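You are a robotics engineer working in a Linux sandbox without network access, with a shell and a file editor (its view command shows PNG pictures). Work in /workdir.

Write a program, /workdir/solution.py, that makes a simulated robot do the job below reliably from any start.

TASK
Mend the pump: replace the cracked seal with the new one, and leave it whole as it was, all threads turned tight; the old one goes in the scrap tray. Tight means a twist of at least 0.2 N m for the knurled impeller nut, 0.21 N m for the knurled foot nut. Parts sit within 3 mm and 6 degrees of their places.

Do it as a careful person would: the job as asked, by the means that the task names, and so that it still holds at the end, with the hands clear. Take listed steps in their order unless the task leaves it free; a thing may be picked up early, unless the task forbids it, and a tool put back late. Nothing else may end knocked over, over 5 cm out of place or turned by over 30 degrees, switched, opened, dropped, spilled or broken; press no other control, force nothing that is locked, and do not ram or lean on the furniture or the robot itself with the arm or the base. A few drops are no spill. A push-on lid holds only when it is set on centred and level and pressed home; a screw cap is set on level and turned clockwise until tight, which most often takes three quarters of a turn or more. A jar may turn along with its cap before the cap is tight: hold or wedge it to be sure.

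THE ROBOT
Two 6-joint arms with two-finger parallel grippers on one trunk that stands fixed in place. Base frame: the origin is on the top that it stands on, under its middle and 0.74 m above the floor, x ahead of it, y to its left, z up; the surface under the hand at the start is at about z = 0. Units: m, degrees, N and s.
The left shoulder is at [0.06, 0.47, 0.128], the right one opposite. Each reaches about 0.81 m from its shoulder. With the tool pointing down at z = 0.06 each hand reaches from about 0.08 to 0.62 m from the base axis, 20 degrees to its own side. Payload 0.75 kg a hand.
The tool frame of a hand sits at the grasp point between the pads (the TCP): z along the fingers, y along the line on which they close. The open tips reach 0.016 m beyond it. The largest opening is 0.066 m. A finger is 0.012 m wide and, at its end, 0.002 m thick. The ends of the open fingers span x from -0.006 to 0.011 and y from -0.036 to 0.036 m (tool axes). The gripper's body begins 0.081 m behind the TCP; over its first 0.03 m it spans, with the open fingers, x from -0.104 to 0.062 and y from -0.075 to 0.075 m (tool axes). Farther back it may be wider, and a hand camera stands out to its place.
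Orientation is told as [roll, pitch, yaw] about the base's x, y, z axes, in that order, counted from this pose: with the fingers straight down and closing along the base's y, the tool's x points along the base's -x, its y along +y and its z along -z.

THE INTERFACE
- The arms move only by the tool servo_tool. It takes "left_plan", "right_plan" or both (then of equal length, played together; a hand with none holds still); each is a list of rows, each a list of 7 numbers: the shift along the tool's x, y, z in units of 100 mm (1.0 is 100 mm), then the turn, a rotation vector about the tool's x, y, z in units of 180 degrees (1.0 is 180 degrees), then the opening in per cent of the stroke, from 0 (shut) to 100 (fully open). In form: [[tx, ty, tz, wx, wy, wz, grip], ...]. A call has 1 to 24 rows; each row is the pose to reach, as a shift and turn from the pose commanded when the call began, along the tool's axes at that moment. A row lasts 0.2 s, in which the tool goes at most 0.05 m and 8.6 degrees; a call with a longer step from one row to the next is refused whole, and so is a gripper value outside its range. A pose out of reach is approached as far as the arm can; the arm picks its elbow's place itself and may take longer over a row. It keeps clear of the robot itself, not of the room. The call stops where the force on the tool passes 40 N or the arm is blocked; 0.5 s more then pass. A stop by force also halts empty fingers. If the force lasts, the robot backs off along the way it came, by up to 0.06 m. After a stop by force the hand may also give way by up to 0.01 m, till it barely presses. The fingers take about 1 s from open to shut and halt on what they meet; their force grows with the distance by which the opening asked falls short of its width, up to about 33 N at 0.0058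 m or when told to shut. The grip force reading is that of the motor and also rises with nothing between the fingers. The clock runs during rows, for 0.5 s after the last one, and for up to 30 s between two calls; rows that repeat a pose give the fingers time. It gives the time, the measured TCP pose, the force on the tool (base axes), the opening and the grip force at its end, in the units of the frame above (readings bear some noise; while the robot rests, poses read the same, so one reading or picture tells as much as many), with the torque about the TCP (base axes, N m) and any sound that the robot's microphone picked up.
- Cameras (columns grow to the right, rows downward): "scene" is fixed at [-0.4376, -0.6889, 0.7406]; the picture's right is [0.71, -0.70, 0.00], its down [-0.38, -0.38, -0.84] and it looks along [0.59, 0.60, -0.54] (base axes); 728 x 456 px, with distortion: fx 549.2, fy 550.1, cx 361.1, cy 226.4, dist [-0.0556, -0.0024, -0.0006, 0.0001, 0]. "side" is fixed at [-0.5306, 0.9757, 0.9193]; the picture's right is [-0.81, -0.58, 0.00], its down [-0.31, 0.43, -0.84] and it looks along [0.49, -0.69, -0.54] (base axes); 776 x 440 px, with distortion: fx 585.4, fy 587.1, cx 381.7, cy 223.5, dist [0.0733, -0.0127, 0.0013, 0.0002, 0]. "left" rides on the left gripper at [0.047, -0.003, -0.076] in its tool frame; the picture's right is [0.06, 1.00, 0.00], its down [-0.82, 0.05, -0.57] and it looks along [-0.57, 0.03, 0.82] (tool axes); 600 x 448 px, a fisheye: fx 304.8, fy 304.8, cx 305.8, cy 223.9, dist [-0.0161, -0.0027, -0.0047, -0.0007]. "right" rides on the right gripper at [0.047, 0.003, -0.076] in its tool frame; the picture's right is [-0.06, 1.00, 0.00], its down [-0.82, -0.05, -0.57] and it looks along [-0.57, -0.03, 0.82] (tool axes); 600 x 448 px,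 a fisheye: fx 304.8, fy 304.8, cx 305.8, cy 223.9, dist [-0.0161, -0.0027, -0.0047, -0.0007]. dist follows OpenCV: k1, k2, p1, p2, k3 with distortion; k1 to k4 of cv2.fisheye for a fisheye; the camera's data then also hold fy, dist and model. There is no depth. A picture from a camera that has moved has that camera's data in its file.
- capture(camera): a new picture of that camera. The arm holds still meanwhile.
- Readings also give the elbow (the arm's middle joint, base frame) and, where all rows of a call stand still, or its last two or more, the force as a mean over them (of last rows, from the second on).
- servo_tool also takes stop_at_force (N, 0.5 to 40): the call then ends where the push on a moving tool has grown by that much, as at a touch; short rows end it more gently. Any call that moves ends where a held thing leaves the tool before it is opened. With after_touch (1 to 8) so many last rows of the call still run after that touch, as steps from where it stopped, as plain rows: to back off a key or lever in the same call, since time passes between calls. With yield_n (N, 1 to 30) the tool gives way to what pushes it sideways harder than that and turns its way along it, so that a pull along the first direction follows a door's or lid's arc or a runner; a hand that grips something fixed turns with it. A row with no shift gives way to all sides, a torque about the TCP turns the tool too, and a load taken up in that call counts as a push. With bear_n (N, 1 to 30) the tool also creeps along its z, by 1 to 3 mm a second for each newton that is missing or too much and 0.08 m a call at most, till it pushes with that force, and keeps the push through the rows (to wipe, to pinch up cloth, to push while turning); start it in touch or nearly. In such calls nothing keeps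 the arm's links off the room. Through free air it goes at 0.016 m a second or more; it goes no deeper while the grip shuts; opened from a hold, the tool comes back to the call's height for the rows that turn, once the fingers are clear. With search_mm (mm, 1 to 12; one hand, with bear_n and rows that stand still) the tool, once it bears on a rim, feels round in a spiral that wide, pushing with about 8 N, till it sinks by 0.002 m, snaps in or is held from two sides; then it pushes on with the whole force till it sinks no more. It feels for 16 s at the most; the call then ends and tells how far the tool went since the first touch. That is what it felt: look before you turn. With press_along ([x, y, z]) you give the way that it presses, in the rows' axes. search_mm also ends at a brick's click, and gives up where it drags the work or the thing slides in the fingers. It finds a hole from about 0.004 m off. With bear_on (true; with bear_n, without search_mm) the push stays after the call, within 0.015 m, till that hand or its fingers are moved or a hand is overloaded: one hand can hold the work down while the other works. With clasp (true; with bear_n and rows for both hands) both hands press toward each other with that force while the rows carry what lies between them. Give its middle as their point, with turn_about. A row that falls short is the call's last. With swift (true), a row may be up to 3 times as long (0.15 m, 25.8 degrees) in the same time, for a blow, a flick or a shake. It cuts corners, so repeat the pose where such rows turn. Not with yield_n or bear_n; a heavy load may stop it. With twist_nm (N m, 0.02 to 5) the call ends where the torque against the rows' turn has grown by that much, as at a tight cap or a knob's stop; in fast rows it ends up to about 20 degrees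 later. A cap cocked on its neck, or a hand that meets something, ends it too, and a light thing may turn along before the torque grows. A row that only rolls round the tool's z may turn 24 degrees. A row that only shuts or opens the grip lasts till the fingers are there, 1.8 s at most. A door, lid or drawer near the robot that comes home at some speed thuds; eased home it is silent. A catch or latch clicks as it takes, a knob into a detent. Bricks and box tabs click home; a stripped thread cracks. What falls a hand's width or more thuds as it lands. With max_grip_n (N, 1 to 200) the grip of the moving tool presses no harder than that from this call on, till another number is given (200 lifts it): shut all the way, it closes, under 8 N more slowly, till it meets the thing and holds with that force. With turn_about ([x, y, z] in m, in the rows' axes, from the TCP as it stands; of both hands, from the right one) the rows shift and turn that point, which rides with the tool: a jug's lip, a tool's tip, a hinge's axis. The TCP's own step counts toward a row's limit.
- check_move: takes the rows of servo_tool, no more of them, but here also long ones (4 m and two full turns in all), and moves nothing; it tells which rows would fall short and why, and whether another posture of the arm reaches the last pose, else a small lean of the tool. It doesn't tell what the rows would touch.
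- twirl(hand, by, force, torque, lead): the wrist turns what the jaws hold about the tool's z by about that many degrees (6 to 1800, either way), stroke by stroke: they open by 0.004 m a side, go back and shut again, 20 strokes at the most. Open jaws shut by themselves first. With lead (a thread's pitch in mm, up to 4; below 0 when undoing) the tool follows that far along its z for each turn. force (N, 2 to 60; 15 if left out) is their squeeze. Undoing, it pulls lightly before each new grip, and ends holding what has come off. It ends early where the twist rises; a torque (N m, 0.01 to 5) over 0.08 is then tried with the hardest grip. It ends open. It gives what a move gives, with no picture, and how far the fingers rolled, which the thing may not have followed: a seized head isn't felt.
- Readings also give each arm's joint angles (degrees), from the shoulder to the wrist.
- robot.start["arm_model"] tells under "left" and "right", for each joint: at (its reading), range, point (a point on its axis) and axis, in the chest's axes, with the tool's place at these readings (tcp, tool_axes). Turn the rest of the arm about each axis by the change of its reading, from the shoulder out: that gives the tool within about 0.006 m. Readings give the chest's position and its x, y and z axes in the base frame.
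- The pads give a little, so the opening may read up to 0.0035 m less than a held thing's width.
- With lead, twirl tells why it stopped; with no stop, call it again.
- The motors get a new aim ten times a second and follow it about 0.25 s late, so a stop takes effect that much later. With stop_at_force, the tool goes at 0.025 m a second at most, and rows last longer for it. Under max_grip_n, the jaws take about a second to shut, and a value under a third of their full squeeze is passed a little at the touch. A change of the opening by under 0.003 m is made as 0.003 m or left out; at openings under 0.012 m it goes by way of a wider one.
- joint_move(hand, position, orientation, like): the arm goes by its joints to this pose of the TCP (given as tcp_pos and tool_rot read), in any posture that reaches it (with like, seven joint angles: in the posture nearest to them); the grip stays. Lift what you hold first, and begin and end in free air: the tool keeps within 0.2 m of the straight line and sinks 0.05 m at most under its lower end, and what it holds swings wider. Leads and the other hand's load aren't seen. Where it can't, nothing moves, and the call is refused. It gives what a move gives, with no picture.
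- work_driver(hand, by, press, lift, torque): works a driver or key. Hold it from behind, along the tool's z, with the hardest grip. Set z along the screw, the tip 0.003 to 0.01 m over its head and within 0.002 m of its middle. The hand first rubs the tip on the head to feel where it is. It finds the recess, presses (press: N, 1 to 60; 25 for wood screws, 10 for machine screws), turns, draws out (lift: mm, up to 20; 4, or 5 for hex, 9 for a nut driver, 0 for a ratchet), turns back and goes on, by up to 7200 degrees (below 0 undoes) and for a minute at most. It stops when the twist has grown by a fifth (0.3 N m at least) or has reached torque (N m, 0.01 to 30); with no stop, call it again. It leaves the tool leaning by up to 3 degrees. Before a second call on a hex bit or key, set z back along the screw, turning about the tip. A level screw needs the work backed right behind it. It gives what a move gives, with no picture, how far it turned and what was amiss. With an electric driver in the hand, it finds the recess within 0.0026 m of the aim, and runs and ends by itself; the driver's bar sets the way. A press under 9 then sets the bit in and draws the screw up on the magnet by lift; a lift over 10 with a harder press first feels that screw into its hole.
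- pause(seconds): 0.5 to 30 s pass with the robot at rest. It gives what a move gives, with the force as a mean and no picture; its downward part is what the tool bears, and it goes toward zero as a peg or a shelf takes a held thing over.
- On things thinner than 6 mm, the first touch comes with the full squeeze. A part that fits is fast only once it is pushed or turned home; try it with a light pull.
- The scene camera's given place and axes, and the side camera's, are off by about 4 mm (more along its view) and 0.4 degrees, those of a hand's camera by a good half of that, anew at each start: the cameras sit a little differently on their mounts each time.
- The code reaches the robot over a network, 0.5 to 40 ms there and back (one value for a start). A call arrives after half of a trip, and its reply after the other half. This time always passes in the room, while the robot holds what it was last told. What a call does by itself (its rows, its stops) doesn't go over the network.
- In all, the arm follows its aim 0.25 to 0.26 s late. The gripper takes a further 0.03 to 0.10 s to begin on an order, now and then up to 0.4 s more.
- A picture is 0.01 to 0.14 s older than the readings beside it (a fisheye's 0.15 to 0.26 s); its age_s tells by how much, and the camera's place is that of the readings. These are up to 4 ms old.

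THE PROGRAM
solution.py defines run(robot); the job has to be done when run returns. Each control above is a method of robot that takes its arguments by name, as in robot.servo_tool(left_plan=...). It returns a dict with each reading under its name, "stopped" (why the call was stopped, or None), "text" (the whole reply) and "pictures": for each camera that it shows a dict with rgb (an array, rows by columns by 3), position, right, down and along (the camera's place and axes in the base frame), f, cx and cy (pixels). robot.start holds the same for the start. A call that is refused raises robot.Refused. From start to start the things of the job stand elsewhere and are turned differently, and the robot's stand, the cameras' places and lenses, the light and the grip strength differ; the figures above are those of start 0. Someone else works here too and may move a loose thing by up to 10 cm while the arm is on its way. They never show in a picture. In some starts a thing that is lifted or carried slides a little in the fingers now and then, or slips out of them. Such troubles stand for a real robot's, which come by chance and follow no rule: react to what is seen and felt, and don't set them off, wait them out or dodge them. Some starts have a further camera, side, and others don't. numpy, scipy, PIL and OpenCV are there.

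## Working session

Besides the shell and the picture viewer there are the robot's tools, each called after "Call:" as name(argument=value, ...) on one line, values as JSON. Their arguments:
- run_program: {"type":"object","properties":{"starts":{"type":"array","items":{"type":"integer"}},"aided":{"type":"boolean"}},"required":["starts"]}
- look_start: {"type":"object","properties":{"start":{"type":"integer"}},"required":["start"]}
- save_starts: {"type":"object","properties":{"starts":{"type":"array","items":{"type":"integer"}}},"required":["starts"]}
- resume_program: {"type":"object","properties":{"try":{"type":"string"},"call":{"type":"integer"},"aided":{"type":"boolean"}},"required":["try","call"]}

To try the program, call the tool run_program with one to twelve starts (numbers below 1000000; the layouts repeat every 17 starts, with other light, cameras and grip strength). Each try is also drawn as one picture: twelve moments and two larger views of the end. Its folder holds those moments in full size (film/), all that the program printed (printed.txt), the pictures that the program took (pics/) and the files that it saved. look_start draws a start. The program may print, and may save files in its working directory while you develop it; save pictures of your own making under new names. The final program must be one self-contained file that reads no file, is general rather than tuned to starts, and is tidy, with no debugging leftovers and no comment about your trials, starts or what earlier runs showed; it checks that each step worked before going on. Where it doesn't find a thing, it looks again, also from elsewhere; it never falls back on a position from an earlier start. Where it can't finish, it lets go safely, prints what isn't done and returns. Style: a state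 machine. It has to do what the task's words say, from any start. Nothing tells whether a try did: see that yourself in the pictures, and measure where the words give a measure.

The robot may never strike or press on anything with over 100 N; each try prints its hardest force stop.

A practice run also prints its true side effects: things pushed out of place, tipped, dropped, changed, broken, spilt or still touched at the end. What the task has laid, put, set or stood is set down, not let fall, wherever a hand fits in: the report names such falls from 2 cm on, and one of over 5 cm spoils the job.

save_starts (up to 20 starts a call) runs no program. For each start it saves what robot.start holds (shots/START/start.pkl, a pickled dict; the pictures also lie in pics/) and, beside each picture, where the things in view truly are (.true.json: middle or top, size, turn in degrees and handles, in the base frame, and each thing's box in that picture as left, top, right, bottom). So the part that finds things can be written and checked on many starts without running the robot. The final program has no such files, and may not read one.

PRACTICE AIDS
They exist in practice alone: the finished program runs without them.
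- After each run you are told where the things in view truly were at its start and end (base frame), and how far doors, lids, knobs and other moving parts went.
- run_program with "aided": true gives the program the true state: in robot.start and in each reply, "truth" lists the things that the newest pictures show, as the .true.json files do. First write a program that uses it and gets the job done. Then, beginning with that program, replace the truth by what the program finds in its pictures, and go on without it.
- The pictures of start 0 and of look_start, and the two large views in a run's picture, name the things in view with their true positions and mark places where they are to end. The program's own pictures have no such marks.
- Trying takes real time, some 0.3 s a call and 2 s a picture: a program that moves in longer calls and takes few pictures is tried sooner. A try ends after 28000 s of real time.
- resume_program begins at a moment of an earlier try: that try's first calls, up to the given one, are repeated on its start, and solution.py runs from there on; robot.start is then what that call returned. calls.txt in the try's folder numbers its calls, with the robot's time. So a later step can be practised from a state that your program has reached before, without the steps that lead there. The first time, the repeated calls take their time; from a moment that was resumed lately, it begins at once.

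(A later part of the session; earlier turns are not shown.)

```bash
cd /workdir && cat src/30_arm.py
```

```text
# ---------------------------------------------------------------- the arms

STROKE = 0.066
JOINTS = [0, 1, 3, 4, 5, 6]
FRICTION_BAND = np.array([0.17, 0.55, 0.48, 0.22, 0.22, 0.2]) * DEG
FREE_FORCE = 6.5  # the most that the joints' friction shows as a force when the tool sinks freely
LINK, REACH, WRIST = 0.303, 0.594, (0, 0, -0.2)
FINGER_BALLS = np.array([(1, 2, 14.5, 3), (6, 2, 14.5, 3), (-1, 3, 7, 4), (6, 3, 7, 4), (-4, 5, -2, 6), (6, 5, -2, 6),
                         (-6, 9, -15, 9), (6, 9, -15, 9), (-10, 14, -32, 13), (10, 14, -32, 13),
                         (-14, 18, -52, 16), (14, 18, -52, 16)]) * MM
PALM_BALLS = np.array([*[(x, y, -85, 20) for x in (-19, 15) for y in (-60, -30, 0, 30, 60)], (47, 0, -82, 19),
                       (-91, 0, -115, 29), (-55, 0, -115, 29), *[(0, 0, z, 38) for z in (-120, -160, -200)]]) * MM


def finger_edges(opening):
    """The straight edges of both fingers' outlines, in the tool frame."""
    near, far, back, inner = (8.43, 0.48, 17.49), (-1.52, 0.07, 16.51), (14.57, 15.82, -15), (-22.04, 5.76, -40)
    return Shape(pitch=1.8, lines=[[(x, side * (y + opening / MM / 2), z) for x, y, z in edge]
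                                   for edge in ((near, far), (near, back), (far, inner)) for side in (1, -1)])


FINGER_BLOCKS = ([(9.5, -1, 19), (-2.5, -1, 18), (16, 17, -15), (-22, 5, -40), (-32, 7, -66), (-30, 30, -66)],
                 [(15, 10, -15), (17, 24, -22), (22, 30, -38), (20, 45, -60), (-10, 60, -76), (-30, 8, -66)])


class Arm:
    """One arm: its true pose, learnt from what its camera sees, and moves that allow for its joints' friction.

    The unknowns are six joint offsets, the camera's seat on the hand and the stand's place in the room.
    """

    def __init__(self, robot, side):
        self.robot, self.side = robot, side
        model, chest = robot.start["arm_model"][side], np.array(robot.start["chest position"])
        self.zero = np.array(model["at"])[JOINTS] * DEG
        self.limits = np.array(model["range"])[JOINTS] * DEG
        self.pivots = np.array(model["point"])[JOINTS] + chest
        self.axes = np.array(model["axis"])[JOINTS]
        self.axes /= np.linalg.norm(self.axes, axis=1, keepdims=True)
        self.shoulder = self.pivots[1]
        self.home = pose(Rotation.from_matrix(np.transpose(model["tool_axes"])).as_matrix(), model["tcp"] + chest)
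        self.errors = np.zeros(16)
        self.doubt = np.diag(np.r_[np.array([1, 1, 1, 3, 3, 3]) * DEG, [1.5 * MM] * 3, [0.25 * DEG] * 3,
                                   15 * MM, 15 * MM, 1.5 * MM, 5 * DEG] ** 2)
        self._note(robot.start)
        self.seat = inverse(self.forward(self.angles)[0]) @ View(robot.start["pictures"][side]).pose
        self.aim, self.lag, self.heading = self.angles.copy(), np.zeros(6), np.zeros(6)
        self.learnt_at = self.angles.copy()
        self.grip, self.roll_sign = 100.0, np.sign(self.axes[5] @ self.home[:3, 2])

    def forward(self, angles):
        """Tool pose, joint axes and pivots at these joint angles."""
        frame, axes, pivots = np.eye(4), [], []
        for axis, pivot, angle in zip(self.axes, self.pivots, angles - self.zero):
            axes.append(frame[:3, :3] @ axis)
            pivots.append(carry(frame, pivot))
            turn = rotation(axis * angle)
            frame = frame @ pose(turn, pivot - turn @ pivot)
        return frame @ self.home, np.array(axes), np.array(pivots)

    def solve(self, goal, angles):
        """Joint angles that reach the goal, or None."""
        for _ in range(40):
            tool, axes, pivots = self.forward(angles)
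            miss = difference(goal, tool)
            if np.abs(miss).max() < 1e-6:
                return angles
            rate = np.c_[np.cross(axes, tool[:3, 3] - pivots), axes].T
            step = np.linalg.solve(rate.T @ rate + 1e-7 * np.eye(6), rate.T @ miss)
            angles = angles + step * min(1.0, 0.4 / np.abs(step).max())
        return None

    def _note(self, reply):
        def read(name):
            return np.array(reply[f"{self.side}_{name}"], float)

        self.stopped, self.force, self.torque = reply.get("stopped"), read("contact_force"), read("torque")
        self.opening = float(read("grip_width"))
        turn = Rotation.from_euler("xyz", read("tool_rot"), degrees=True).as_matrix() @ DOWN
        coarse = read("joint angles")[JOINTS] * DEG
        fine = self.solve(pose(turn, read("tcp_pos")), coarse)
        self.angles = coarse if fine is None else fine

    def _stand(self, errors):
        return upright(errors[12:15], errors[15])

    def _tool(self, errors):
        return self._stand(errors) @ self.forward(self.angles + errors[:6])[0]

    def _camera(self, errors):
        return self._tool(errors) @ self.seat @ from_twist(errors[6:12])

    @property
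    def tool(self):
        return self._tool(self.errors)

    def _posture(self, goal):
        goal = inverse(self._stand(self.errors)) @ goal
        away = goal[:2, 3] - self.pivots[0, :2]
        waist = np.arctan2(away[1], away[0]) * self.axes[0, 2]
        seed = np.array([waist, 0, 90 * DEG, 0, 90 * DEG, 0])
        seed[5] = wrap(yaw_of(self.forward(seed)[0]) - yaw_of(goal)) * -np.sign(self.axes[5, 2])
        angles = self.solve(goal, seed)
        return None if angles is None else wrap(angles) - self.errors[:6]

    def angles_for(self, goal):
        """Joint readings at which the tool is truly at the goal, or None if it is out of reach."""
        angles = self._posture(goal)
        if angles is None or np.any(np.abs(angles - self.limits.mean(1)) > np.ptp(self.limits, axis=1) / 2 - 3 * DEG):
            return None
        return angles

    @property
    def rolled(self):
        """The wrist's roll, counted the way that tightens a nut."""
        return self.angles[5] * self.roll_sign

    def bearing(self, place):
        return np.arctan2(*(place[:2] - self.shoulder[:2])[::-1])

    def span(self, place):
        return np.linalg.norm(place[..., :2] - self.shoulder[:2], axis=-1)

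    def reaches(self, tools):
        """Whether the arm is long enough for these tool poses, and they are not too near its own foot."""
        wrist = tools[..., :3, 3] + tools[..., :3, :3] @ WRIST
        return (np.linalg.norm(wrist - self.shoulder, axis=-1) < REACH) & (self.span(wrist) > 0.15)

    def nearest(self, tool):
        """The tool pose, drawn in if the arm is too short for it and leant if a joint would pass its end."""
        wrist = carry(tool, WRIST) - self.shoulder
        limit = np.sqrt(max((REACH - MM) ** 2 - wrist[2] ** 2, 0.01))
        tool = shift(*wrist[:2] * min(limit / np.linalg.norm(wrist[:2]) - 1, 0)) @ tool
        angles = self._posture(tool)
        if angles is None:
            return tool
        angles = np.clip(angles, self.limits[:, 0] + 4 * DEG, self.limits[:, 1] - 4 * DEG)
        return self._stand(self.errors) @ self.forward(angles + self.errors[:6])[0]

    def balls(self, tools, opening):
        """Balls that fill the fingers, the palm and the links at each of these tool poses."""
        finger = FINGER_BALLS + (0, opening / 2, 0, 0)
        hand = np.vstack([finger, finger * (1, -1, 1, 1), PALM_BALLS])
        centres = hand[:, :3] @ tools[:, :3, :3].transpose(0, 2, 1) + tools[:, None, :3, 3]
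        wrist = centres[:, -1]
        length = np.linalg.norm(wrist - self.shoulder, axis=1, keepdims=True)
        along = (wrist - self.shoulder) / length
        upward = (0, 0, 1) - along * along[:, 2:]
        upward *= np.sqrt(np.maximum(LINK ** 2 - length ** 2 / 4, 0)) / np.linalg.norm(upward, axis=1, keepdims=True)
        elbow = (wrist + self.shoulder) / 2 + upward
        links = [elbow + part * (end - elbow) for end, parts in ((wrist, (0, 0.2, 0.4, 0.6, 0.8)),
                                                                 (self.shoulder, (0.2, 0.4))) for part in parts]
        radii = np.r_[hand[:, 3], np.full(len(links), 0.042)]
        return np.dstack([np.hstack([centres, np.stack(links, 1)]), np.tile(radii, (len(tools), 1))])

    def turns(self, first, last, count):
        """The tool's orientations on the way between two sets of joint angles."""
        return np.array([self.forward(first + part * (last - first))[0][:3, :3] for part in np.linspace(0, 1, count)])

    # -- moving

    def _send(self, rows, aim, **options):
        self._note(self.robot.servo_tool(**{f"{self.side}_plan": [[*map(float, row)] for row in rows]}, **options))
        self.aim = aim
        if self.stopped:
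            self.aim, self.heading = self.angles.copy(), np.zeros(6)
            if "twist_nm" not in options or "torque" not in self.stopped:
                raise Trouble(self.stopped)

    def _play(self, angles, rest=0, then=()):
        """Take the aim to these joint angles along a straight line; then pass through some grips there."""
        first, last = self.forward(self.aim)[0], self.forward(angles)[0]
        turns = self.turns(self.aim, angles, 9)
        turn = sum(np.linalg.norm(rotation_vector(a.T @ b)) for a, b in zip(turns, turns[1:]))
        count = int(max(np.linalg.norm(last[:3, 3] - first[:3, 3]) / 0.04, turn / (7.5 * DEG))) + 1
        path = [*map(pose, self.turns(self.aim, angles, count + 1), np.linspace(first[:3, 3], last[:3, 3], count + 1))]
        steps = [(step, self.grip) for step in path[1:] + [last] * rest] + [(last, grip) for grip in then]
        self.grip = steps[-1][1]
        for begin in range(0, len(steps), 24):
            chunk = steps[begin:begin + 24]
            self._send([[*to_twist(inverse(first) @ step) / np.repeat([0.1, np.pi], 3), grip] for step, grip in chunk],
                       angles)
            first = chunk[-1][0]

    def _drive(self, target, free=True, rest=0):
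        """Move to these joint angles, each joint aimed past its own by its lag and its friction band."""
        before, need = self.angles, target - self.angles
        way = np.sign(need) * (np.abs(need) > 0.04 * DEG)
        slack = FRICTION_BAND * np.where((way == self.heading) | (np.abs(need) > DEG), 1, 0.6)
        self._play(np.where(way == 0, self.aim, target + self.lag + way * slack), rest)
        went = np.sign(self.angles - before) * (np.abs(self.angles - before) > 0.12 * DEG)
        if free:
            self.lag = self.lag + 0.7 * way * np.clip(way * (target - self.angles), 0, FRICTION_BAND)
        else:
            went *= (went == way) * (abs(self.force[2]) < FREE_FORCE)
        self.heading = np.where(went == 0, self.heading, went)
        self.lag = np.where(went == 0, self.lag, self.aim - self.angles - went * FRICTION_BAND)

    def move(self, goal, **options):
        target = self.angles_for(goal)
        if target is None:
            raise Trouble(f"the {self.side} arm does not reach {np.round(goal[:3, 3], 3)}")
        self._drive(target, **options)

    def settle(self, goal, across=0.6 * MM, along=1.5 * MM, turn=0.8 * DEG, tries=5):
        """Move until the tool is within these bounds of the goal; the light wrist joints do the last bit."""
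        for attempt in range(tries):
            miss, patience = difference(goal, self.tool), 1 if attempt < 2 else 1.7
            near = abs(miss[2]) < patience * along and np.linalg.norm(miss[3:]) < patience * turn
            if near and np.hypot(*miss[:2]) < across:
                return
            if near and np.hypot(*miss[:2]) < 3 * MM:
                tool, axes, pivots = self.forward(self.angles)
                rate = np.c_[np.cross(axes, tool[:3, 3] - pivots), axes].T[[0, 1, 5], 3:]
                self._drive(self.angles + np.r_[0, 0, 0, np.linalg.solve(rate, miss[[0, 1, 5]])], rest=1)
            else:
                self.move(goal, rest=1)

    def push(self, goal):
        """Move toward a goal that something may keep the tool from; how far above it the tool stays."""
        self.move(goal, free=False, rest=1)
        return self.tool[2, 3] - goal[2, 3]

    def lower(self, goal, step=2.2 * MM):
        """Sink in small steps to the goal, or till the tool bears on something; whether it does."""
        for height in np.arange(self.tool[2, 3] - goal[2, 3] - step, -step / 2, -step):
            before = self.tool[2, 3]
            short = self.push(shift(z=height) @ goal)
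            held_up = before - self.tool[2, 3] < step / 2
            if self.force[2] > 2.5 * FREE_FORCE or held_up and (self.force[2] > 1.45 * FREE_FORCE or short > 5 * MM):
                return True
        return False

    def roll(self, angle, lead=0.0, **options):
        """Roll about the fingers' axis, following a thread of this lead."""
        sink = lead * angle / (2 * np.pi)
        count = int(abs(angle) / (23 * DEG)) + 1
        rows = [[0, 0, 10 * sink * part, 0, 0, angle * part / np.pi, self.grip]
                for part in np.arange(1, count + 1) / count]
        rolled = self.aim + np.r_[np.zeros(5), angle * self.roll_sign]
        aim = self.solve(self.forward(rolled)[0] @ shift(z=sink), rolled)
        self._send(rows, rolled if aim is None else aim, **options)

    def set_opening(self, opening):
        """Stop pushing on anything, then open or shut the fingers."""
        self.heading = np.zeros(6)
        self._play(self.angles + self.lag, then=[np.clip(100 * opening / STROKE, 0, 100)] * 2)

    def wait(self, seconds=0.5):
        self._note(self.robot.pause(seconds=seconds))

    # -- seeing

    def look(self):
        """A picture from the hand at rest, with the camera's true pose and the fingers masked."""
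        self.wait()
        view = View(self.robot.capture(camera=self.side)["pictures"][self.side])
        fine = self.solve(view.pose @ inverse(self.seat), self.angles)
        self.angles = self.angles if fine is None else fine
        view.pose, view.hand, view.opening = self._camera(self.errors), self.tool, self.opening
        for block in FINGER_BLOCKS:
            corners = np.array(block) * MM + (0, self.opening / 2, 0)
            points = np.vstack([corners + part * (np.roll(corners, skip, 0) - corners)
                                for part in (0, 0.25, 0.5, 0.75) for skip in (1, 2, 3)])
            for side in (1, -1):
                hull = cv2.convexHull(np.int32(view.project(carry(self.tool, points * (1, side, 1)))))
                cv2.fillPoly(view.clear, [hull], 0)
        view.clear = cv2.erode(view.clear, np.ones((5, 5), np.uint8))
        return view

    def _learn(self, view, relative, noise, things, least, **options):
        """Kalman update from things whose pose in the camera is the function relative of the unknowns."""
        now = relative(self.errors)
        _, rate = slope(lambda step: to_twist(inverse(now) @ relative(self.errors + step)), len(self.errors))
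        expected = rate @ self.doubt @ rate.T + noise
        fit = view.fit(things, view.pose @ now, expected, **options)
        if fit.support < least or fit.count < 25:
            return False
        gain = self.doubt @ rate.T @ np.linalg.inv(expected)
        self.errors = self.errors + gain @ fit.twist
        self.doubt = self.doubt - gain @ (expected - np.linalg.inv(np.linalg.inv(expected) + fit.information)) @ gain.T
        view.pose, view.hand = self._camera(self.errors), self.tool
        return True

    def learn_seat(self):
        """Find how the camera sits on the hand from the outline of the fingers."""
        view = self.look()
        view.clear[:] = 1
        guesses = [np.array([0, 0, depth * MM, 0, 0, 0]) for depth in (-3, 0, 3)]
        return self._learn(view, lambda errors: inverse(self.seat @ from_twist(errors[6:12])), spread(0.1, 0.05),
                           [(finger_edges(self.opening), self.tool)], 0.7, guesses=guesses, search=16)

    def learn_place(self, view, things, others=(), wide=False):
        """Correct the arm's pose from things that stand fixed; a wide search is for one that is still far off."""
        travel = min(np.linalg.norm((self.angles - self.learnt_at)[:5]) / (30 * DEG), 1.0)
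        self.doubt[:6, :6] += np.eye(6) * travel * (0.12 * DEG) ** 2
        self.learnt_at = self.angles.copy()
        frame = things[0][1] @ shift(z=0.12)
        steps = np.arange(-2, 3) if wide else [0]
        guesses = [np.array([0.011 * x, 0.011 * y, 0, 0, 0, 3 * DEG * turn]) for x, y, turn in product(steps, repeat=3)]
        return self._learn(view, lambda errors: inverse(self._camera(errors)) @ frame, spread(0.15, 0.08),
                           things, 0.6, others=others, guesses=guesses, search=22 if wide else 8)

    def shed_stand(self):
        """Take the stand's place out of this arm's errors; the motion that the room has to make instead."""
        motion = inverse(self._stand(self.errors))
        self.errors[12:16] = 0
        return motion
```

```bash
cd /workdir && cat src/40_bench.py
```

```text
# ---------------------------------------------------------------- the bench

MARGIN = 0.018      # free space kept round an arm on its way
FINGER_ROOM = 0.014  # how much wider than a part the fingers open for it
PINCH_DEPTH = 0.012  # from the TCP to the middle of what the pads hold
PAD_MIDDLE = 0.0025  # how far beside the wrist's axis the pads have their middle
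TRAY_FLOOR = 0.008
STROKE_TURN = 320 * DEG
ELBOW_ROOM = Shape(tubes=[(0, 0, 0, 14, 28, 0)])
GROUND = (PLAN[..., 0] > -0.06) & (PLAN[..., 0] < 0.75) & (np.abs(PLAN[..., 1]) < 0.6)


def around(place, distance):
    return np.linalg.norm(PLAN - place[:2], axis=-1) < distance


def grasp(part, yaw, pitch=0.0):
    """The tool's pose on an upright part."""
    tool = pointing_down((0, 0, part.pinch), yaw, pitch) @ shift(-PAD_MIDDLE * (pitch != 0 or not part.tight), 0, -PINCH_DEPTH)
    tips = carry(tool, np.array([(-1.5, 0, 16.5), (8.4, 0, 17.5)]) * MM)
    return shift(z=max(2.5 * MM - tips[:, 2].min(), 0)) @ tool


class Bench:
    """Where everything is, and plans that keep an arm clear of it."""

    def __init__(self, arms):
        self.arms = arms
        self.pump = self.tray = self.leaflet = self.handover = None
        self.new_seal, *others = stack("new seal")
        self.old_seal = stack("cracked seal")[0]
        self.new_seal.spot = Spot.UNKNOWN
        self.stack = [self.new_seal, *others]
        self.parts = [self.old_seal, *self.stack]

    def place_pump(self, place):
        self.pump = place
        for part in self.mounted():
            part.pose = place @ part.seat

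    def mounted(self):
        return [part for part in self.parts if part.spot is Spot.PUMP]

    def landmarks(self, but=None):
        """What shows of the pump as it now is."""
        things = [(BODY, self.pump)] + [part.solid for part in self.mounted() if part is not but]
        return things + [(VOLUTE, self.pump)] * all(part.shape is not PLATE for part in self.mounted())

    def solids(self, but=None):
        things = [(BODY, self.pump), (LEAD, self.pump), *ROBOT]
        if self.tray is not None:
            things += [(TRAY, self.tray)]
        if self.leaflet is not None:
            things += [(LEAFLET_FOOT, self.leaflet), (LEAFLET_BOARD, self.leaflet @ LEAFLET_LEAN)]
        return things + [part.solid for part in self.parts
                         if part is not but and part.spot not in (Spot.HAND, Spot.UNKNOWN)]

    def fitter(self, part):
        """The arm that works at a part's seat; where both are as near, the one by the tray changes the seal."""
        seat = (self.pump @ part.seat)[:3, 3]
        liking = 0.05 if part.shape is SEAL else -0.05
        return min(self.arms, key=lambda arm: arm.span(seat) + liking * arm.span(self.tray[:3, 3]))

    def deliverer(self, part):
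        """The arm that brings a part to where it is to end."""
        if part is self.old_seal:
            return min(self.arms, key=lambda arm: arm.span(self.tray[:3, 3]))
        return self.fitter(part)

    def clearance(self, arm, tools, opening, load=None, but=None):
        """The least free space round the arm and the points that it carries, at each tool pose."""
        balls = arm.balls(tools, opening)
        above_top = (balls[..., 2] - balls[..., 3])[:, 2 * len(FINGER_BALLS):].min(1)
        if load is not None:
            points = load @ tools[:, :3, :3].transpose(0, 2, 1) + tools[:, None, :3, 3]
            balls = np.hstack([balls, np.pad(points, ((0, 0), (0, 0), (0, 1)))])
        return np.minimum(room(balls.reshape(-1, 4), self.solids(but)).reshape(len(tools), -1).min(1), above_top)

    def route(self, arm, goal, load=None):
        """Poses that take the tool up, across and down to the goal, no higher than is needed."""
        start = arm.tool
        if arm.angles_for(goal) is None:
            raise Trouble(f"the {arm.side} arm does not reach {np.round(goal[:3, 3], 3)}")

        def least(first, last):
            """The least free space on the straight way between two tool poses."""
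            ends = [arm.angles if tool is start else arm.angles_for(tool) for tool in (first, last)]
            if ends[0] is None or ends[1] is None:
                return -1.0
            count = int(np.linalg.norm((last - first)[:3, 3]) / 0.015 + abs(ends[1] - ends[0]).max() / (12 * DEG)) + 2
            tools = map(pose, arm.turns(*ends + arm.errors[:6], count), np.linspace(first[:3, 3], last[:3, 3], count))
            return self.clearance(arm, np.array([*tools]), arm.opening, load).min()

        def raised(tool, height, at_foot):
            """The tool pose lifted to this height, and how much less room it has on the way than at the foot."""
            if height < tool[2, 3] + 0.005:
                return tool, 0.0
            top = arm.nearest(shift(z=height - tool[2, 3]) @ tool)
            return top, max(at_foot - 3 * MM - least(tool, top), 0)

        at_start, at_goal = (min(least(tool, tool), MARGIN) for tool in (start, goal))
        if np.linalg.norm((goal - start)[:2, 3]) < 0.015 and least(start, goal) > min(at_start, at_goal) - MM:
            return [goal]
        best, way = -np.inf, None
        for height in np.arange(0.07, 0.36, 0.02):
            (first, lack), (last, more) = raised(start, height, at_start), raised(goal, height, at_goal)
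            free = min(least(first, last), MARGIN) - lack - more
            if free > best + MM:
                best, way = free, [first] * (first is not start) + [last] * (last is not goal) + [goal]
            if free >= MARGIN - MM:
                break
        if best < 4 * MM:
            raise Trouble(f"the {arm.side} arm has no free way to {np.round(goal[:3, 3], 3)}")
        return way

    def vantage(self, arm, target, distance, rolled=0.0, load=None):
        """A free tool pose that points at the target, as nearly from above as the arm can; or None."""
        for lean, farther in product(np.array([0, 15, 30, -15, 45]) * DEG, (0, 0.04, 0.08)):
            tool = (pointing_down(target, arm.bearing(target), -lean) @ upright((0, 0, -distance - farther), rolled)
                    @ shift(x=0.2 * distance))
            if (arm.reaches(tool) and self.clearance(arm, tool[None], STROKE, load)[0] > MARGIN + 5 * MM
                    and arm.angles_for(tool) is not None):
                return tool
        return None

    def best_grasp(self, arm, part):
        """The best tool pose for taking a part from where it stands and its merit, or None."""
        yaws = (90, -90) if part.eared else range(0, 360, 10)
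        ways = np.array([*product(yaws, (0, 12, -12, 22, -22, 32, -32, 42, -42))]) * DEG
        tools = np.array([upright(part.pose[:3, 3], yaw_of(part.pose)) @ grasp(part, *way) for way in ways])
        above = shift(z=0.05) @ tools
        rolled = np.abs(wrap(arm.bearing(part.pose[:3, 3]) - yaw_of(part.pose) - ways[:, 0]))
        merit = -0.018 * np.abs(ways[:, 1]) - 0.002 * (ways[:, 1] != 0) - 0.001 * rolled
        if part.hand_yaw is not None:
            merit -= 0.003 * np.minimum(np.abs(wrap(ways[:, 0] - part.hand_yaw)), 1)
        chosen = np.flatnonzero(arm.reaches(tools) & arm.reaches(above) & (rolled < 165 * DEG))
        if not len(chosen):
            return None
        free = np.minimum(*[self.clearance(arm, at[chosen], part.width + FINGER_ROOM, but=part) for at in (tools, above)])
        merit = merit[chosen] + np.minimum(free, 0.006) + np.minimum(free, 0.014)
        for index in np.argsort(-merit):
            tool = tools[chosen[index]]
            if free[index] > MM and arm.angles_for(tool) is not None and self._sees(shift(z=0.03) @ tool, arm, part):
                return tool, merit[index]
        return None

    def _sees(self, tool, arm, part):
        eye, rim = (tool @ arm.seat)[:3, 3], carry(part.pose, part.shape.cloud)
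        return BODY.hides(carry(inverse(self.pump), eye), carry(inverse(self.pump), rim)).mean() < 0.2

    def _placings(self, arm, part, hold, cell, least):
        """The poses, at one place, in which this arm can set a part down with that much free space round it."""
        turns = np.array([0, 30, -30, 60, -60, 90, -90, 120, -120, 150, -150]) * DEG
        places = np.array([upright(cell, arm.bearing(cell) + turn - yaw_of(inverse(hold))) for turn in turns])
        tools = places @ inverse(hold)
        free = self.clearance(arm, shift(z=0.015) @ tools, part.width + FINGER_ROOM, but=part)
        return (place for place in places[arm.reaches(shift(z=0.06) @ tools) & (free > least)]
                if arm.angles_for(place @ inverse(hold)) is not None)

    def berth(self, part, arms, hold=None, taken=(), margins=(0.03, 0.014)):
        """A pose on the bench, near the pump, at which the first arm can set a part down and all can take it up."""
        cells = at_height(PLAN[::2, ::2].reshape(-1, 2), 0.0)
        spans = np.array([arm.span(cells) for arm in arms])
        cost = (np.linalg.norm(cells - self.pump[:3, 3], axis=1) + 3 * np.maximum(spans.max(0) - 0.48, 0)
                + 2 * np.maximum(0.12 - cells[:, 0], 0) + 1.5 * np.maximum(0.26 - spans.min(0), 0))
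        solids = [*self.solids(part), *taken]
        gaps = room(as_balls(cells + (0, 0, 0.003), part.shape.bounds[1][0]), solids, 0.05)
        usable = ((cells[:, 0] > part.radius - 0.055) & (np.abs(cells[:, 1]) < 0.55 - part.radius)
                  & (spans.min(0) > 0.17) & (spans.max(0) < 0.56))
        for_fingers, level = 0.012 * (part.radius < 0.03), inverse(grasp(part, 90 * DEG))
        choices = sorted((cost[index] - 7 * least, least, index) for least in margins
                         for index in np.flatnonzero(usable & (gaps > least + for_fingers)))
        for _, least, index in choices:
            if all(next(self._placings(arm, part, level, cells[index], least), None) is not None for arm in arms[1:]):
                for place in self._placings(arms[0], part, level if hold is None else hold, cells[index], least):
                    if room(as_balls(carry(place, part.shape.cloud)), solids).min() > least:
                        return place
        raise Trouble(f"there is no room on the bench for the {part.name}")

    def berth_leaving_room(self, part, arms, hold):
        """A berth that leaves room for the larger parts still to come off, and for the change of seals."""
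        kept = [(ELBOW_ROOM, place) for place in (self.new_seal.pose, self.handover) if part.shape is not SEAL]
        larger = [other for other in sorted(self.mounted(), key=lambda other: -other.radius)
                  if other.radius > max(part.radius, 0.03) and self.old_seal.spot is Spot.PUMP]
        for margins in ((0.03, 0.014), (0.014,)):
            taken = list(kept)
            with suppress(Trouble):
                for other in larger:
                    taken.append((other.shape, self.berth(other, [self.fitter(other)], None, taken, margins)))
                return self.berth(part, arms, hold, taken, margins)
        return self.berth(part, arms, hold, margins=(0.014, 0.008))

    def tray_berth(self, arm, hold):
        """A pose on the tray's floor at which this arm can set the held seal down, or None."""
        for x, y in sorted(product((0, 0.02, -0.02, 0.04, -0.04), (0, 0.015, -0.015)), key=np.linalg.norm):
            for place in self._placings(arm, self.old_seal, hold, carry(self.tray, (x, y, TRAY_FLOOR)), 0.016):
                return place
        return None

    def seating(self, arm, part, hold):
        """The pose on the pump to which this arm can bring the held part, turned as it was if it can; or None."""
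        seat = self.pump @ part.seat
        ahead = arm.bearing(seat[:3, 3]) - yaw_of(seat @ inverse(hold))
        if tilt_of(hold) > (6 if part.tight else 15) * DEG:
            return None
        if part.tight:
            turns = [ahead + STROKE_TURN / 2]
        elif part.eared:
            turns = [0, np.pi]
        else:
            turns = [0] * int(abs(wrap(ahead)) < 120 * DEG) + [ahead + turn * DEG for turn in (0, 45, -45, 90, -90, 135, -135)]
        for turn in turns:
            place = seat @ upright((0, 0, 0), turn)
            tools = np.array([shift(z=height) @ place @ inverse(hold) for height in (0, part.entry + 0.016)])
            if (arm.reaches(tools).all() and all(arm.angles_for(tool) is not None for tool in tools)
                    and self.clearance(arm, shift(z=0.008) @ tools, part.width + FINGER_ROOM, but=part).min() > 0):
                return place
        return None

    # -- finding things

    def sight(self, view, part, near, doubt):
        """The pose of a part that stands within about doubt of the pose near, or None."""
        scale = view.focal[0] / np.linalg.norm(near[:3, 3] - view.pose[:3, 3])
        turns = np.arange(-4, 5) * min(doubt / 0.12, 20 * DEG) if part.eared else [0]
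        fit = view.fit([(part.shape, near)], near, spread([doubt / MM / 2] * 2 + [3], [0.5, 0.5, 20 * part.eared]),
                       self.solids(part), [np.r_[np.zeros(5), turn] for turn in turns], int(doubt * scale) + 2)
        place = fit.motion @ near
        if fit.support < part.plain or fit.count < 0.4 * len(part.shape.points) or abs(fit.twist[2]) > 0.009:
            return None
        if part.shape is SEAL and white_on_top(view, place) != (part is self.new_seal):
            return None
        return upright(place[:3, 3], yaw_of(place))

    def bare_cells(self, view, part):
        """The cells of the plan that a view shows well, with nothing known on them."""
        bare = GROUND & around(view.pose[:3, 3], 0.33)
        bare[bare] = view.shows(at_height(PLAN[bare], 0.004), self.solids(part))
        return cv2.erode(np.uint8(bare), np.ones((3, 3), np.uint8)) > 0

    def find(self, view, part):
        """The pose of a part anywhere on the bench in this view, or None."""
        busy = cv2.GaussianBlur(np.linalg.norm(view.grain, axis=2), (0, 0), 2.5)
        busy = view.sample(busy, view.project(at_height(PLAN, 0.004))) * self.bare_cells(view, part)
        busy = cv2.GaussianBlur(busy, (0, 0), 0.6 * min(part.radius, 0.05) / CELL)
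        for _ in range(12):
            cell = PLAN[np.unravel_index(busy.argmax(), busy.shape)]
            if busy.max() < 0.04:
                break
            busy[around(cell, 0.012 + part.radius)] = 0
            place = self.sight(view, part, upright((*cell, 0)), 0.008 + part.radius)
            if place is not None and room(as_balls(carry(place, part.shape.cloud)), self.solids(part)).mean() > 0.005:
                return place
        return None


def white_on_top(view, seal):
    angles = np.arange(16) * np.pi / 8
    top, beside = (view.colour_at(carry(seal, np.c_[radius * np.cos(angles), radius * np.sin(angles), [height] * 16]))
                   for radius, height in ((0.0105, 0.0138), (0.03, 0.0)))
    return top.min() > 0.75 * top.max() and top.sum() > 1.08 * beside.sum()
```

```bash
cd /workdir && cat src/50_job.py
```

```text
# ---------------------------------------------------------------- the job

LEAD_OF_THREAD = 1.25 * MM
THREAD_START = 7.5 * MM


class State(Enum):
    SURVEY = auto()
    CHOOSE = auto()
    SEARCH = auto()
    UNSCREW = auto()
    LIFT_OFF = auto()
    FETCH = auto()
    DELIVER = auto()
    PARK = auto()
    SCRAP = auto()
    FIT = auto()
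    SCREW_DOWN = auto()
    TIGHTEN = auto()
    CHECK = auto()
    RECOVER = auto()
    GIVE_UP = auto()
    WITHDRAW = auto()
    DONE = auto()


class Job:
    """The state machine. Each state is the method of its name, and gives the next state."""

    def __init__(self, robot):
        self.robot = robot
        self.arms = [Arm(robot, side) for side in ("left", "right")]
        self.rests = {arm: arm.nearest(pointing_down((0.3, arm.shoulder[1], max(arm.tool[2, 3], 0.32)), 0))
                      for arm in self.arms}
        self.bench = Bench(self.arms)
        self.arm, self.part, self.hold = self.arms[0], None, None
        self.state, self.troubles = State.SURVEY, []

    def step(self):
        try:
            self.state = getattr(self, self.state.name.lower())()
        except (Trouble, self.robot.Refused) as trouble:
            print(f"{self.state.name.lower()}: {trouble}")
            self.troubles.append((self.state, self.part))
            if self.state in (State.GIVE_UP, State.WITHDRAW):
                self.state = State.WITHDRAW if self.state is State.GIVE_UP else State.DONE
            elif self.troubles.count(self.troubles[-1]) > (1 if self.state is State.SEARCH else 5) or len(self.troubles) > 30:
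                self.state = State.GIVE_UP
            else:
                self.state = State.RECOVER

    # -- small steps

    @property
    def holding(self):
        return self.part is not None and self.part.spot is Spot.HAND

    def load(self):
        """The held part as a solid, if there is one."""
        return [(self.part.shape, self.arm.tool @ self.hold)] if self.holding else []

    def use(self, arm):
        if arm is not self.arm:
            self.travel(self.rests[self.arm])
            self.arm = arm

    def travel(self, goal):
        load = carry(self.hold, self.part.shape.cloud) if self.holding else None
        for waypoint in self.bench.route(self.arm, goal, load):
            self.arm.move(waypoint)
            if self.holding:
                self.feel_grip()

    def rise(self, height):
        if self.arm.tool[2, 3] < 0.3:
            self.arm.push(self.arm.nearest(shift(z=height) @ self.arm.tool))

    def look_at(self, target, distance, rolls=(0, 60, -60, 120, -120)):
        """A picture of the target from the first of these wrist rolls that is free, or None."""
        load = carry(self.hold, self.part.shape.cloud) if self.holding else None
        for rolled in rolls:
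            tool = self.bench.vantage(self.arm, target, distance, rolled * DEG, load)
            if tool is not None:
                self.travel(tool)
                return self.arm.look()
        return None

    def take_bearings(self, view, but=None):
        """Correct the arm's pose from the pump in this view."""
        hiding = self.load() + ([but.solid] if but else [])
        if not any(self.arm.learn_place(view, self.bench.landmarks(but), hiding + ROBOT, wide) for wide in (False, True)):
            raise Trouble("the pump does not look as it should")

    def feel_grip(self):
        if abs(self.arm.opening - self.part.width) > 3.5 * MM:
            raise Trouble(f"the fingers do not hold the {self.part.name}")

    def see_grip(self, view):
        """Find how the part lies in the fingers, where it may have slid."""
        tool = self.arm.tool
        held, pinch = [(self.part.shape, tool @ self.hold)], tool @ shift(z=PINCH_DEPTH)
        turn = 1.5 * self.part.eared
        fit = view.fit(held, pinch, spread([1.2, 0.7, 1.2], [0.7, 1.5, turn]), search=8)
        slides = [np.array([0, 0, depth * MM, 0, tilt * DEG, 0]) for depth in (0, 4, 8) for tilt in (0, 8, -8, 16, -16)]
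        slid = view.fit(held, pinch, spread([4, 0.8, 5], [1, 10, 2 * turn]), guesses=slides, search=22)
        if slid.support > fit.support + 0.12:
            fit = slid
        if fit.support > self.part.plain - 0.15:
            self.hold = inverse(tool) @ fit.motion @ tool @ self.hold

    def take(self, tool, **bounds):
        """Shut the fingers on the part with the tool at this pose."""
        self.arm.settle(tool, **bounds)
        self.hold = inverse(self.arm.tool) @ self.part.pose
        self.hold[1, 3] = 0
        self.arm.set_opening(0)
        self.feel_grip()

    def let_go(self):
        self.arm.set_opening(self.part.width + FINGER_ROOM)

    def reach_over(self, rolled):
        """Bring the open hand over a part on the pump; the tool's pose for taking it."""
        part = self.part
        self.use(self.bench.fitter(part))
        self.let_go()
        yaw = wrap(self.arm.bearing(part.pose[:3, 3]) - rolled - yaw_of(part.pose))
        part.hand_yaw = np.sign(yaw) * 90 * DEG if part.eared else yaw
        tool = part.pose @ grasp(part, part.hand_yaw)
        self.travel(shift(z=max(0.025, 0.172 - tool[2, 3])) @ tool)
        self.take_bearings(self.arm.look())
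        return tool

    def grip_nut(self, rolled, off_centre=0.0):
        """Take a fresh grip on the nut, with the wrist rolled back to this angle."""
        arm, place = self.arm, self.part.pose[:3, 3]
        if arm.grip == 0:
            self.let_go()
        if abs(rolled - arm.rolled) > 5 * DEG:
            arm.roll(rolled - arm.rolled)
        self.take(upright(place) @ grasp(self.part, yaw_of(arm.tool)) @ shift(x=-off_centre), across=1.2 * MM,
                  along=1.5 * MM, turn=2 * DEG, tries=4)

    def turn_nut(self, angle, **options):
        """Turn the held nut along its thread; how far it went."""
        before = self.arm.rolled
        self.arm.roll(angle, LEAD_OF_THREAD, **options)
        turned = self.arm.rolled - before
        self.part.pose = shift(z=-LEAD_OF_THREAD * turned / (2 * np.pi)) @ self.part.pose
        self.part.pose[2, 3] = max(self.part.pose[2, 3], self.part.seat[2, 3])
        self.feel_grip()
        return turned

    def nut_is_free(self):
        """Pull lightly: a nut that is off its thread comes along."""
        return self.arm.push(shift(z=0.006) @ self.arm.tool) > -0.003

    def twist(self):
        self.arm.wait()
        return self.arm.torque[2]

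    def set_down(self, place, spot):
        """Stand the held part on something, by touch, and see that it stays there."""
        arm, part = self.arm, self.part
        self.travel(shift(z=0.025) @ place @ inverse(self.hold))
        self.see_grip(arm.look())
        tool = place @ inverse(self.hold)
        arm.settle(shift(z=0.008) @ tool, across=2 * MM, along=2.5 * MM, tries=2)
        if not arm.lower(shift(z=-0.016) @ tool) or arm.tool[2, 3] > tool[2, 3] + 0.009:
            raise Trouble(f"the {part.name} does not come to rest where it should")
        self.let_go()
        part.pose, part.spot = upright((arm.tool @ self.hold)[:3, 3], yaw_of(arm.tool @ self.hold)), spot
        self.rise(0.045)
        seen = self.bench.sight(arm.look(), part, part.pose, 0.011)
        if seen is None:
            part.spot = Spot.UNKNOWN
        else:
            part.pose, part.hand_yaw = seen, wrap(yaw_of(arm.tool) - yaw_of(seen))

    def overview(self):
        """Learn how the camera sits on the hand; views of the bench from high up, the last from the rest."""
        arm, views = self.arm, []
        place = np.array([0.22, 0.4 * arm.shoulder[1], self.rests[arm][2, 3]])
        arm.move(arm.nearest(pointing_down(place, arm.bearing(place))))
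        for opening in (STROKE / 2, STROKE):
            arm.set_opening(opening)
            arm.learn_seat()
        views.append(arm.look())
        arm.move(self.rests[arm])
        return [*views, arm.look()]

    def calibrate(self):
        """Learn the arm's true pose from views of the pump; those views."""
        arm, views = self.arm, []
        for rolled, distance, x, y in ((0, 0.14, 0, 0), (-80, 0.11, 0.04, 0.05), (-150, 0.09, 0.03, -0.05),
                                       (0, 0.08, 0, 0.07), (80, 0.11, -0.03, -0.05), (150, 0.09, 0, 0.03)):
            view = self.look_at(carry(self.bench.pump, (x, y, 0.15)), distance, [rolled])
            if view and arm.learn_place(view, self.bench.landmarks(), ROBOT, wide=len(views) < 3):
                views.append(view)
        if len(views) < 3:
            raise Trouble(f"the {arm.side} hand does not get a good view of the pump")
        return views

    def refind(self, place, marks, shape, at, target):
        """The pose of the tray or the leaflet, from a close look where it was last seen."""
        view = self.look_at(carry(place, target), 0.16)
        if view is None:
            return place
        found, score = match([view], marks, around(place[:3, 3], 0.14))
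        if score < 0.25:
            return None
        turns = [np.r_[np.zeros(5), turn * DEG] for turn in range(-14, 15, 2)]
        fits = [(view.fit([(shape, near @ at)], near, spread([10, 10, 1.5], [0.3, 0.3, 8]),
                          self.bench.landmarks() + self.load(), turns, 20), near) for near in (place, found)]
        fit, near = max(fits, key=lambda pair: pair[0].support)
        found = fit.motion @ near if fit.support > 0.55 else found
        return upright((*found[:2, 3], 0), yaw_of(found))

    def refind_tray(self):
        found = self.refind(self.bench.tray, TRAY_MARKS, TRAY, np.eye(4), (0, 0, 0.03))
        if found is None:
            self.bench.tray = match(self.room_views(), TRAY_MARKS, GROUND)[0]
            raise Trouble("the scrap tray is not where it was")
        self.bench.tray = found

    def room_views(self):
        return [View(self.robot.capture(camera=name)["pictures"][name])
                for name in self.robot.start["pictures"] if name not in ("left", "right")]

    # -- the states

    def survey(self):
        """Find the pump, the tray and the leaflet, and calibrate both arms on the pump."""
        bench, views = self.bench, self.room_views()
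        for self.arm in self.arms:
            self.arm.move(self.rests[self.arm])
        for self.arm in self.arms:
            views += self.overview()
        pump, score = match(views, PUMP_MARKS, GROUND)
        if score < 0.5:
            raise Trouble("the pump is not in sight")
        bench.place_pump(pump)
        bench.tray = match(views, TRAY_MARKS, GROUND)[0]
        bench.leaflet = match(views, LEAFLET_MARKS, GROUND)[0]
        near, far = sorted(self.arms, key=lambda arm: arm.span(pump[:3, 3]))
        self.arm, close_views = near, []
        for arm in (near, far):
            self.use(arm)
            close_views += self.calibrate()
            if arm is near:
                motion = arm.shed_stand()
                bench.place_pump(motion @ bench.pump)
                for view in close_views:
                    view.pose, view.hand = motion @ view.pose, motion @ view.hand
            if arm is min(self.arms, key=lambda arm: arm.span(bench.leaflet[:3, 3])):
                bench.leaflet = self.refind(bench.leaflet, LEAFLET_MARKS, LEAFLET_BOARD, LEAFLET_LEAN, (0, -0.1, 0.1))
            if arm is min(self.arms, key=lambda arm: arm.span(bench.tray[:3, 3])):
                self.refind_tray()
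        seal = bench.new_seal
        seal.pose = next((place for view in close_views if (place := bench.find(view, seal)) is not None), None)
        seal.pose, seal.spot = (bench.pump, Spot.UNKNOWN) if seal.pose is None else (seal.pose, Spot.BENCH)
        return State.CHOOSE

    def choose(self):
        """Pick the part to deal with next: any that is lost, then down the stack to the old seal and up again."""
        bench = self.bench
        self.part = next((part for part in bench.parts if part.spot is Spot.UNKNOWN), None)
        if self.part:
            return State.SEARCH
        if bench.handover is None:
            bench.handover = bench.berth(bench.old_seal, self.arms)
        if bench.old_seal.spot is Spot.PUMP:
            self.part = bench.mounted()[-1]
            return State.UNSCREW if self.part.tight else State.LIFT_OFF
        if bench.old_seal.spot is not Spot.TRAY:
            self.part = bench.old_seal
            return State.FETCH
        self.part = next((part for part in bench.stack if part.spot is not Spot.PUMP or not part.home), None)
        if self.part is None:
            return State.WITHDRAW
        if self.part.spot is Spot.BENCH:
            return State.FETCH
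        return State.SCREW_DOWN if self.part.tight else State.LIFT_OFF

    def search(self):
        """Look for a part over the bench, outward from where it last was."""
        bench, part = self.bench, self.part
        chance = np.exp(-np.linalg.norm(PLAN - part.pose[:2, 3], axis=-1) / 0.1) * GROUND
        chance *= room(as_balls(at_height(PLAN, 0.003).reshape(-1, 3)), bench.solids(part)).reshape(GROUND.shape) > 0.008
        for attempt in range(16):
            target = np.r_[PLAN[np.unravel_index(cv2.GaussianBlur(chance, (0, 0), 5).argmax(), chance.shape)], 0]
            self.use(min(self.arms, key=lambda arm: arm.span(target) - 0.12 * (arm is self.arm)))
            self.arm.set_opening(STROKE)
            view = self.look_at(target, 0.15, np.roll([0, 90, -90, 150, -45, 45], -attempt))
            chance[around(target, 0.04)] *= 0.5
            if view is None:
                continue
            place = bench.find(view, part)
            if place is not None:
                part.pose, part.spot = place, Spot.BENCH
                return State.CHOOSE
            chance[bench.bare_cells(view, part) & around(target, 0.2)] *= 0.15
        raise Trouble(f"the {part.name} is nowhere to be seen")

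    def unscrew(self):
        """Turn a nut off its thread, stroke by stroke."""
        part = self.part
        self.reach_over(STROKE_TURN / 2)
        part.home = False
        for _ in range(16):
            self.grip_nut(STROKE_TURN / 2)
            broken = 0.0
            if part.pose[2, 3] < part.seat[2, 3] + 0.5 * MM:
                broken = self.turn_nut(-35 * DEG)
                if self.twist() < -0.2:
                    continue
            self.turn_nut(-STROKE_TURN - broken)
            if part.pose[2, 3] > part.seat[2, 3] + THREAD_START - 1.2 * MM and self.nut_is_free():
                part.spot = Spot.HAND
                self.rise(0.012)
                self.feel_grip()
                return State.DELIVER
            part.pose[2, 3] = min(part.pose[2, 3], part.seat[2, 3] + THREAD_START)
        raise Trouble(f"the {part.name} does not come off")

    def lift_off(self):
        """Draw a part straight up off its pin."""
        part = self.part
        self.take(self.reach_over(0.0))
        part.spot, part.home = Spot.HAND, False
        self.arm.push(shift(z=part.entry + 0.01) @ self.bench.pump @ part.seat @ inverse(self.hold))
        self.feel_grip()
        return State.DELIVER

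    def fetch(self):
        """Take a part up from the bench, with the arm that will need it if that one has a good grasp."""
        bench, part = self.bench, self.part
        needy = bench.deliverer(part)
        grasps = {arm: found for arm in self.arms if (found := bench.best_grasp(arm, part))}
        if not grasps:
            raise Trouble(f"no hand gets at the {part.name}")
        self.use(max(grasps, key=lambda arm: grasps[arm][1] + 0.012 * (arm is needy)))
        tool, planned_for = grasps[self.arm][0], part.pose
        self.let_go()
        for height, doubt in ((0.05, 0.022), (0.022, 0.005)):
            self.travel(shift(z=height) @ tool)
            seen = bench.sight(self.arm.look(), part, part.pose, doubt)
            if seen is None:
                part.spot = Spot.UNKNOWN
                raise Trouble(f"the {part.name} is not where it was")
            tool, part.pose = seen @ inverse(part.pose) @ tool, seen
            if np.linalg.norm(seen[:2, 3] - planned_for[:2, 3]) > 0.01:
                return State.FETCH
        self.take(tool)
        part.spot = Spot.HAND
        self.rise(0.025)
        self.feel_grip()
        return State.DELIVER

    def deliver(self):
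        """Decide where the held part goes; one that this hand cannot bring there is put down for a fresh grasp."""
        bench, part = self.bench, self.part
        if part is bench.old_seal:
            return State.PARK if bench.tray_berth(self.arm, self.hold) is None else State.SCRAP
        if bench.old_seal.spot is Spot.PUMP or bench.seating(self.arm, part, self.hold) is None:
            return State.PARK
        return State.FIT

    def park(self):
        bench, part = self.bench, self.part
        needy = bench.deliverer(part)
        self.set_down(bench.berth_leaving_room(part, [self.arm] + [needy] * (needy is not self.arm), self.hold), Spot.BENCH)
        return State.CHOOSE

    def scrap(self):
        self.refind_tray()
        place = self.bench.tray_berth(self.arm, self.hold)
        if place is None:
            return State.PARK
        self.set_down(place, Spot.TRAY)
        return State.CHOOSE

    def fit(self):
        """Line the held part up over its pin by sight, and lower it by touch."""
        arm, part = self.arm, self.part
        seat = self.bench.seating(arm, part, self.hold)

        def above(height):
            return shift(z=height) @ seat @ inverse(self.hold)

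        self.travel(above(part.entry + 0.016))
        for gap in (0.008, 0.003):
            view = arm.look()
            self.see_grip(view)
            self.take_bearings(view)
            arm.settle(above(part.entry + gap), across=0.3 * MM if gap < 0.005 else MM, along=1.8 * MM)
        if part.tight:
            arm.lower(above(0.0))
        else:
            if arm.lower(above(part.entry - 0.008)) or arm.push(above(0.005)) > 0.006:
                raise Trouble(f"the {part.name} misses its pin")
            arm.lower(above(-0.01))
        place = arm.tool @ self.hold
        if place[2, 3] - seat[2, 3] > (THREAD_START if part.tight else 0) + 0.0035:
            raise Trouble(f"the {part.name} does not go down")
        part.pose, part.spot = seat, Spot.PUMP
        if part.tight:
            part.pose = shift(z=THREAD_START) @ seat
            return State.SCREW_DOWN
        return State.CHECK

    def screw_down(self):
        """Start a nut on its thread under a light push, and run it down till it bears."""
        arm, part = self.arm, self.part
        if arm.grip > 0:
            self.reach_over(-STROKE_TURN / 2)
            self.grip_nut(-STROKE_TURN / 2)
            arm.lower(shift(z=-0.007) @ arm.tool)
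        turned = self.turn_nut(STROKE_TURN, twist_nm=0.15)
        if not arm.stopped and self.nut_is_free():
            part.spot = Spot.HAND
            raise Trouble(f"the {part.name} does not catch its thread")
        while not arm.stopped:
            if turned > 9 * 2 * np.pi:
                raise Trouble(f"the {part.name} does not come to bear")
            self.grip_nut(-STROKE_TURN / 2)
            turned += self.turn_nut(STROKE_TURN, twist_nm=0.15)
        return State.TIGHTEN

    def tighten(self):
        """Turn the nut on in small steps till the twist is well over what it needs."""
        arm, part = self.arm, self.part
        self.let_go()
        arm.roll(-40 * DEG - arm.rolled)
        arm.roll(8 * DEG, 0)
        friction, peak = self.twist(), 0.0
        for reserve in (1.35, 1.3, 1.2, 1.1):
            self.grip_nut(-32 * DEG, off_centre=2 * MM)
            for _ in range(10):
                self.turn_nut(3 * DEG)
                peak = max(peak, arm.torque[2] - friction)
                if peak > 1.55 * part.tight:
                    break
            if peak > reserve * part.tight:
                print(f"{part.name}: tightened to {peak:.2f} N m")
                return State.CHECK
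        raise Trouble(f"the {part.name} takes only {peak:.2f} N m")

    def check(self):
        """Let go, and see that the part sits in its place."""
        part = self.part
        self.let_go()
        self.rise(max(0.03, 0.18 - self.arm.tool[2, 3]))
        view = self.arm.look()
        self.take_bearings(view, but=part)
        fit = view.fit([part.solid], part.pose, spread([1, 1, 3], [2, 2, 2 * part.eared]), self.bench.landmarks(part),
                       [np.array([0, 0, height * MM, 0, 0, 0]) for height in (0, 4, 8)], 5)
        part.pose = fit.motion @ part.pose
        seat = self.bench.pump @ part.seat
        if fit.support < part.plain - 0.2 or np.linalg.norm(part.pose[:3, 3] - seat[:3, 3]) > 0.003:
            raise Trouble(f"the {part.name} does not sit in its place")
        part.pose, part.home = upright((*part.pose[:2, 3], seat[2, 3]), yaw_of(part.pose)), True
        return State.CHOOSE

    def recover(self):
        """Get the hand free, with the part if it still has it."""
        arm, part = self.arm, self.part
        arm.wait()
        if self.bench.new_seal.pose is None:
            arm.move(arm.nearest(shift(z=self.rests[arm][2, 3] - arm.tool[2, 3]) @ arm.tool))
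            arm.move(self.rests[arm])
            return State.SURVEY
        if self.holding and abs(arm.opening - part.width) < 3.5 * MM:
            place, seat = arm.tool @ self.hold, self.bench.pump @ part.seat
            on_pin = np.linalg.norm(place[:2, 3] - seat[:2, 3]) < 0.02
            self.rise(max((seat[2, 3] + part.entry + 0.012 - place[2, 3]) * on_pin, 0.012))
            return State.DELIVER
        if self.holding:
            part.pose, part.spot = upright((*arm.tool[:2, 3], 0)), Spot.UNKNOWN
        if part is not None and arm.grip == 0:
            self.let_go()
        self.rise(0.03)
        return State.CHOOSE

    def give_up(self):
        if self.holding:
            self.recover()
        if self.holding:
            self.park()
        return State.WITHDRAW

    def withdraw(self):
        if self.arm.grip == 0 and not self.holding:
            self.let_go()
        if self.bench.pump is not None:
            self.travel(self.rests[self.arm])
        return State.DONE

    def undone(self):
        bench = self.bench
        return ["the cracked seal is not in the scrap tray"] * (bench.old_seal.spot is not Spot.TRAY) + [
            f"the {part.name} is not {'tight' if part.tight else 'seated'} in its place"
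            for part in bench.stack if part.spot is not Spot.PUMP or not part.home]


def run(robot):
    job = Job(robot)
    while job.state is not State.DONE:
        job.step()
    print("Not done: " + "; ".join(job.undone()) if job.undone() else "The pump is mended.")
```

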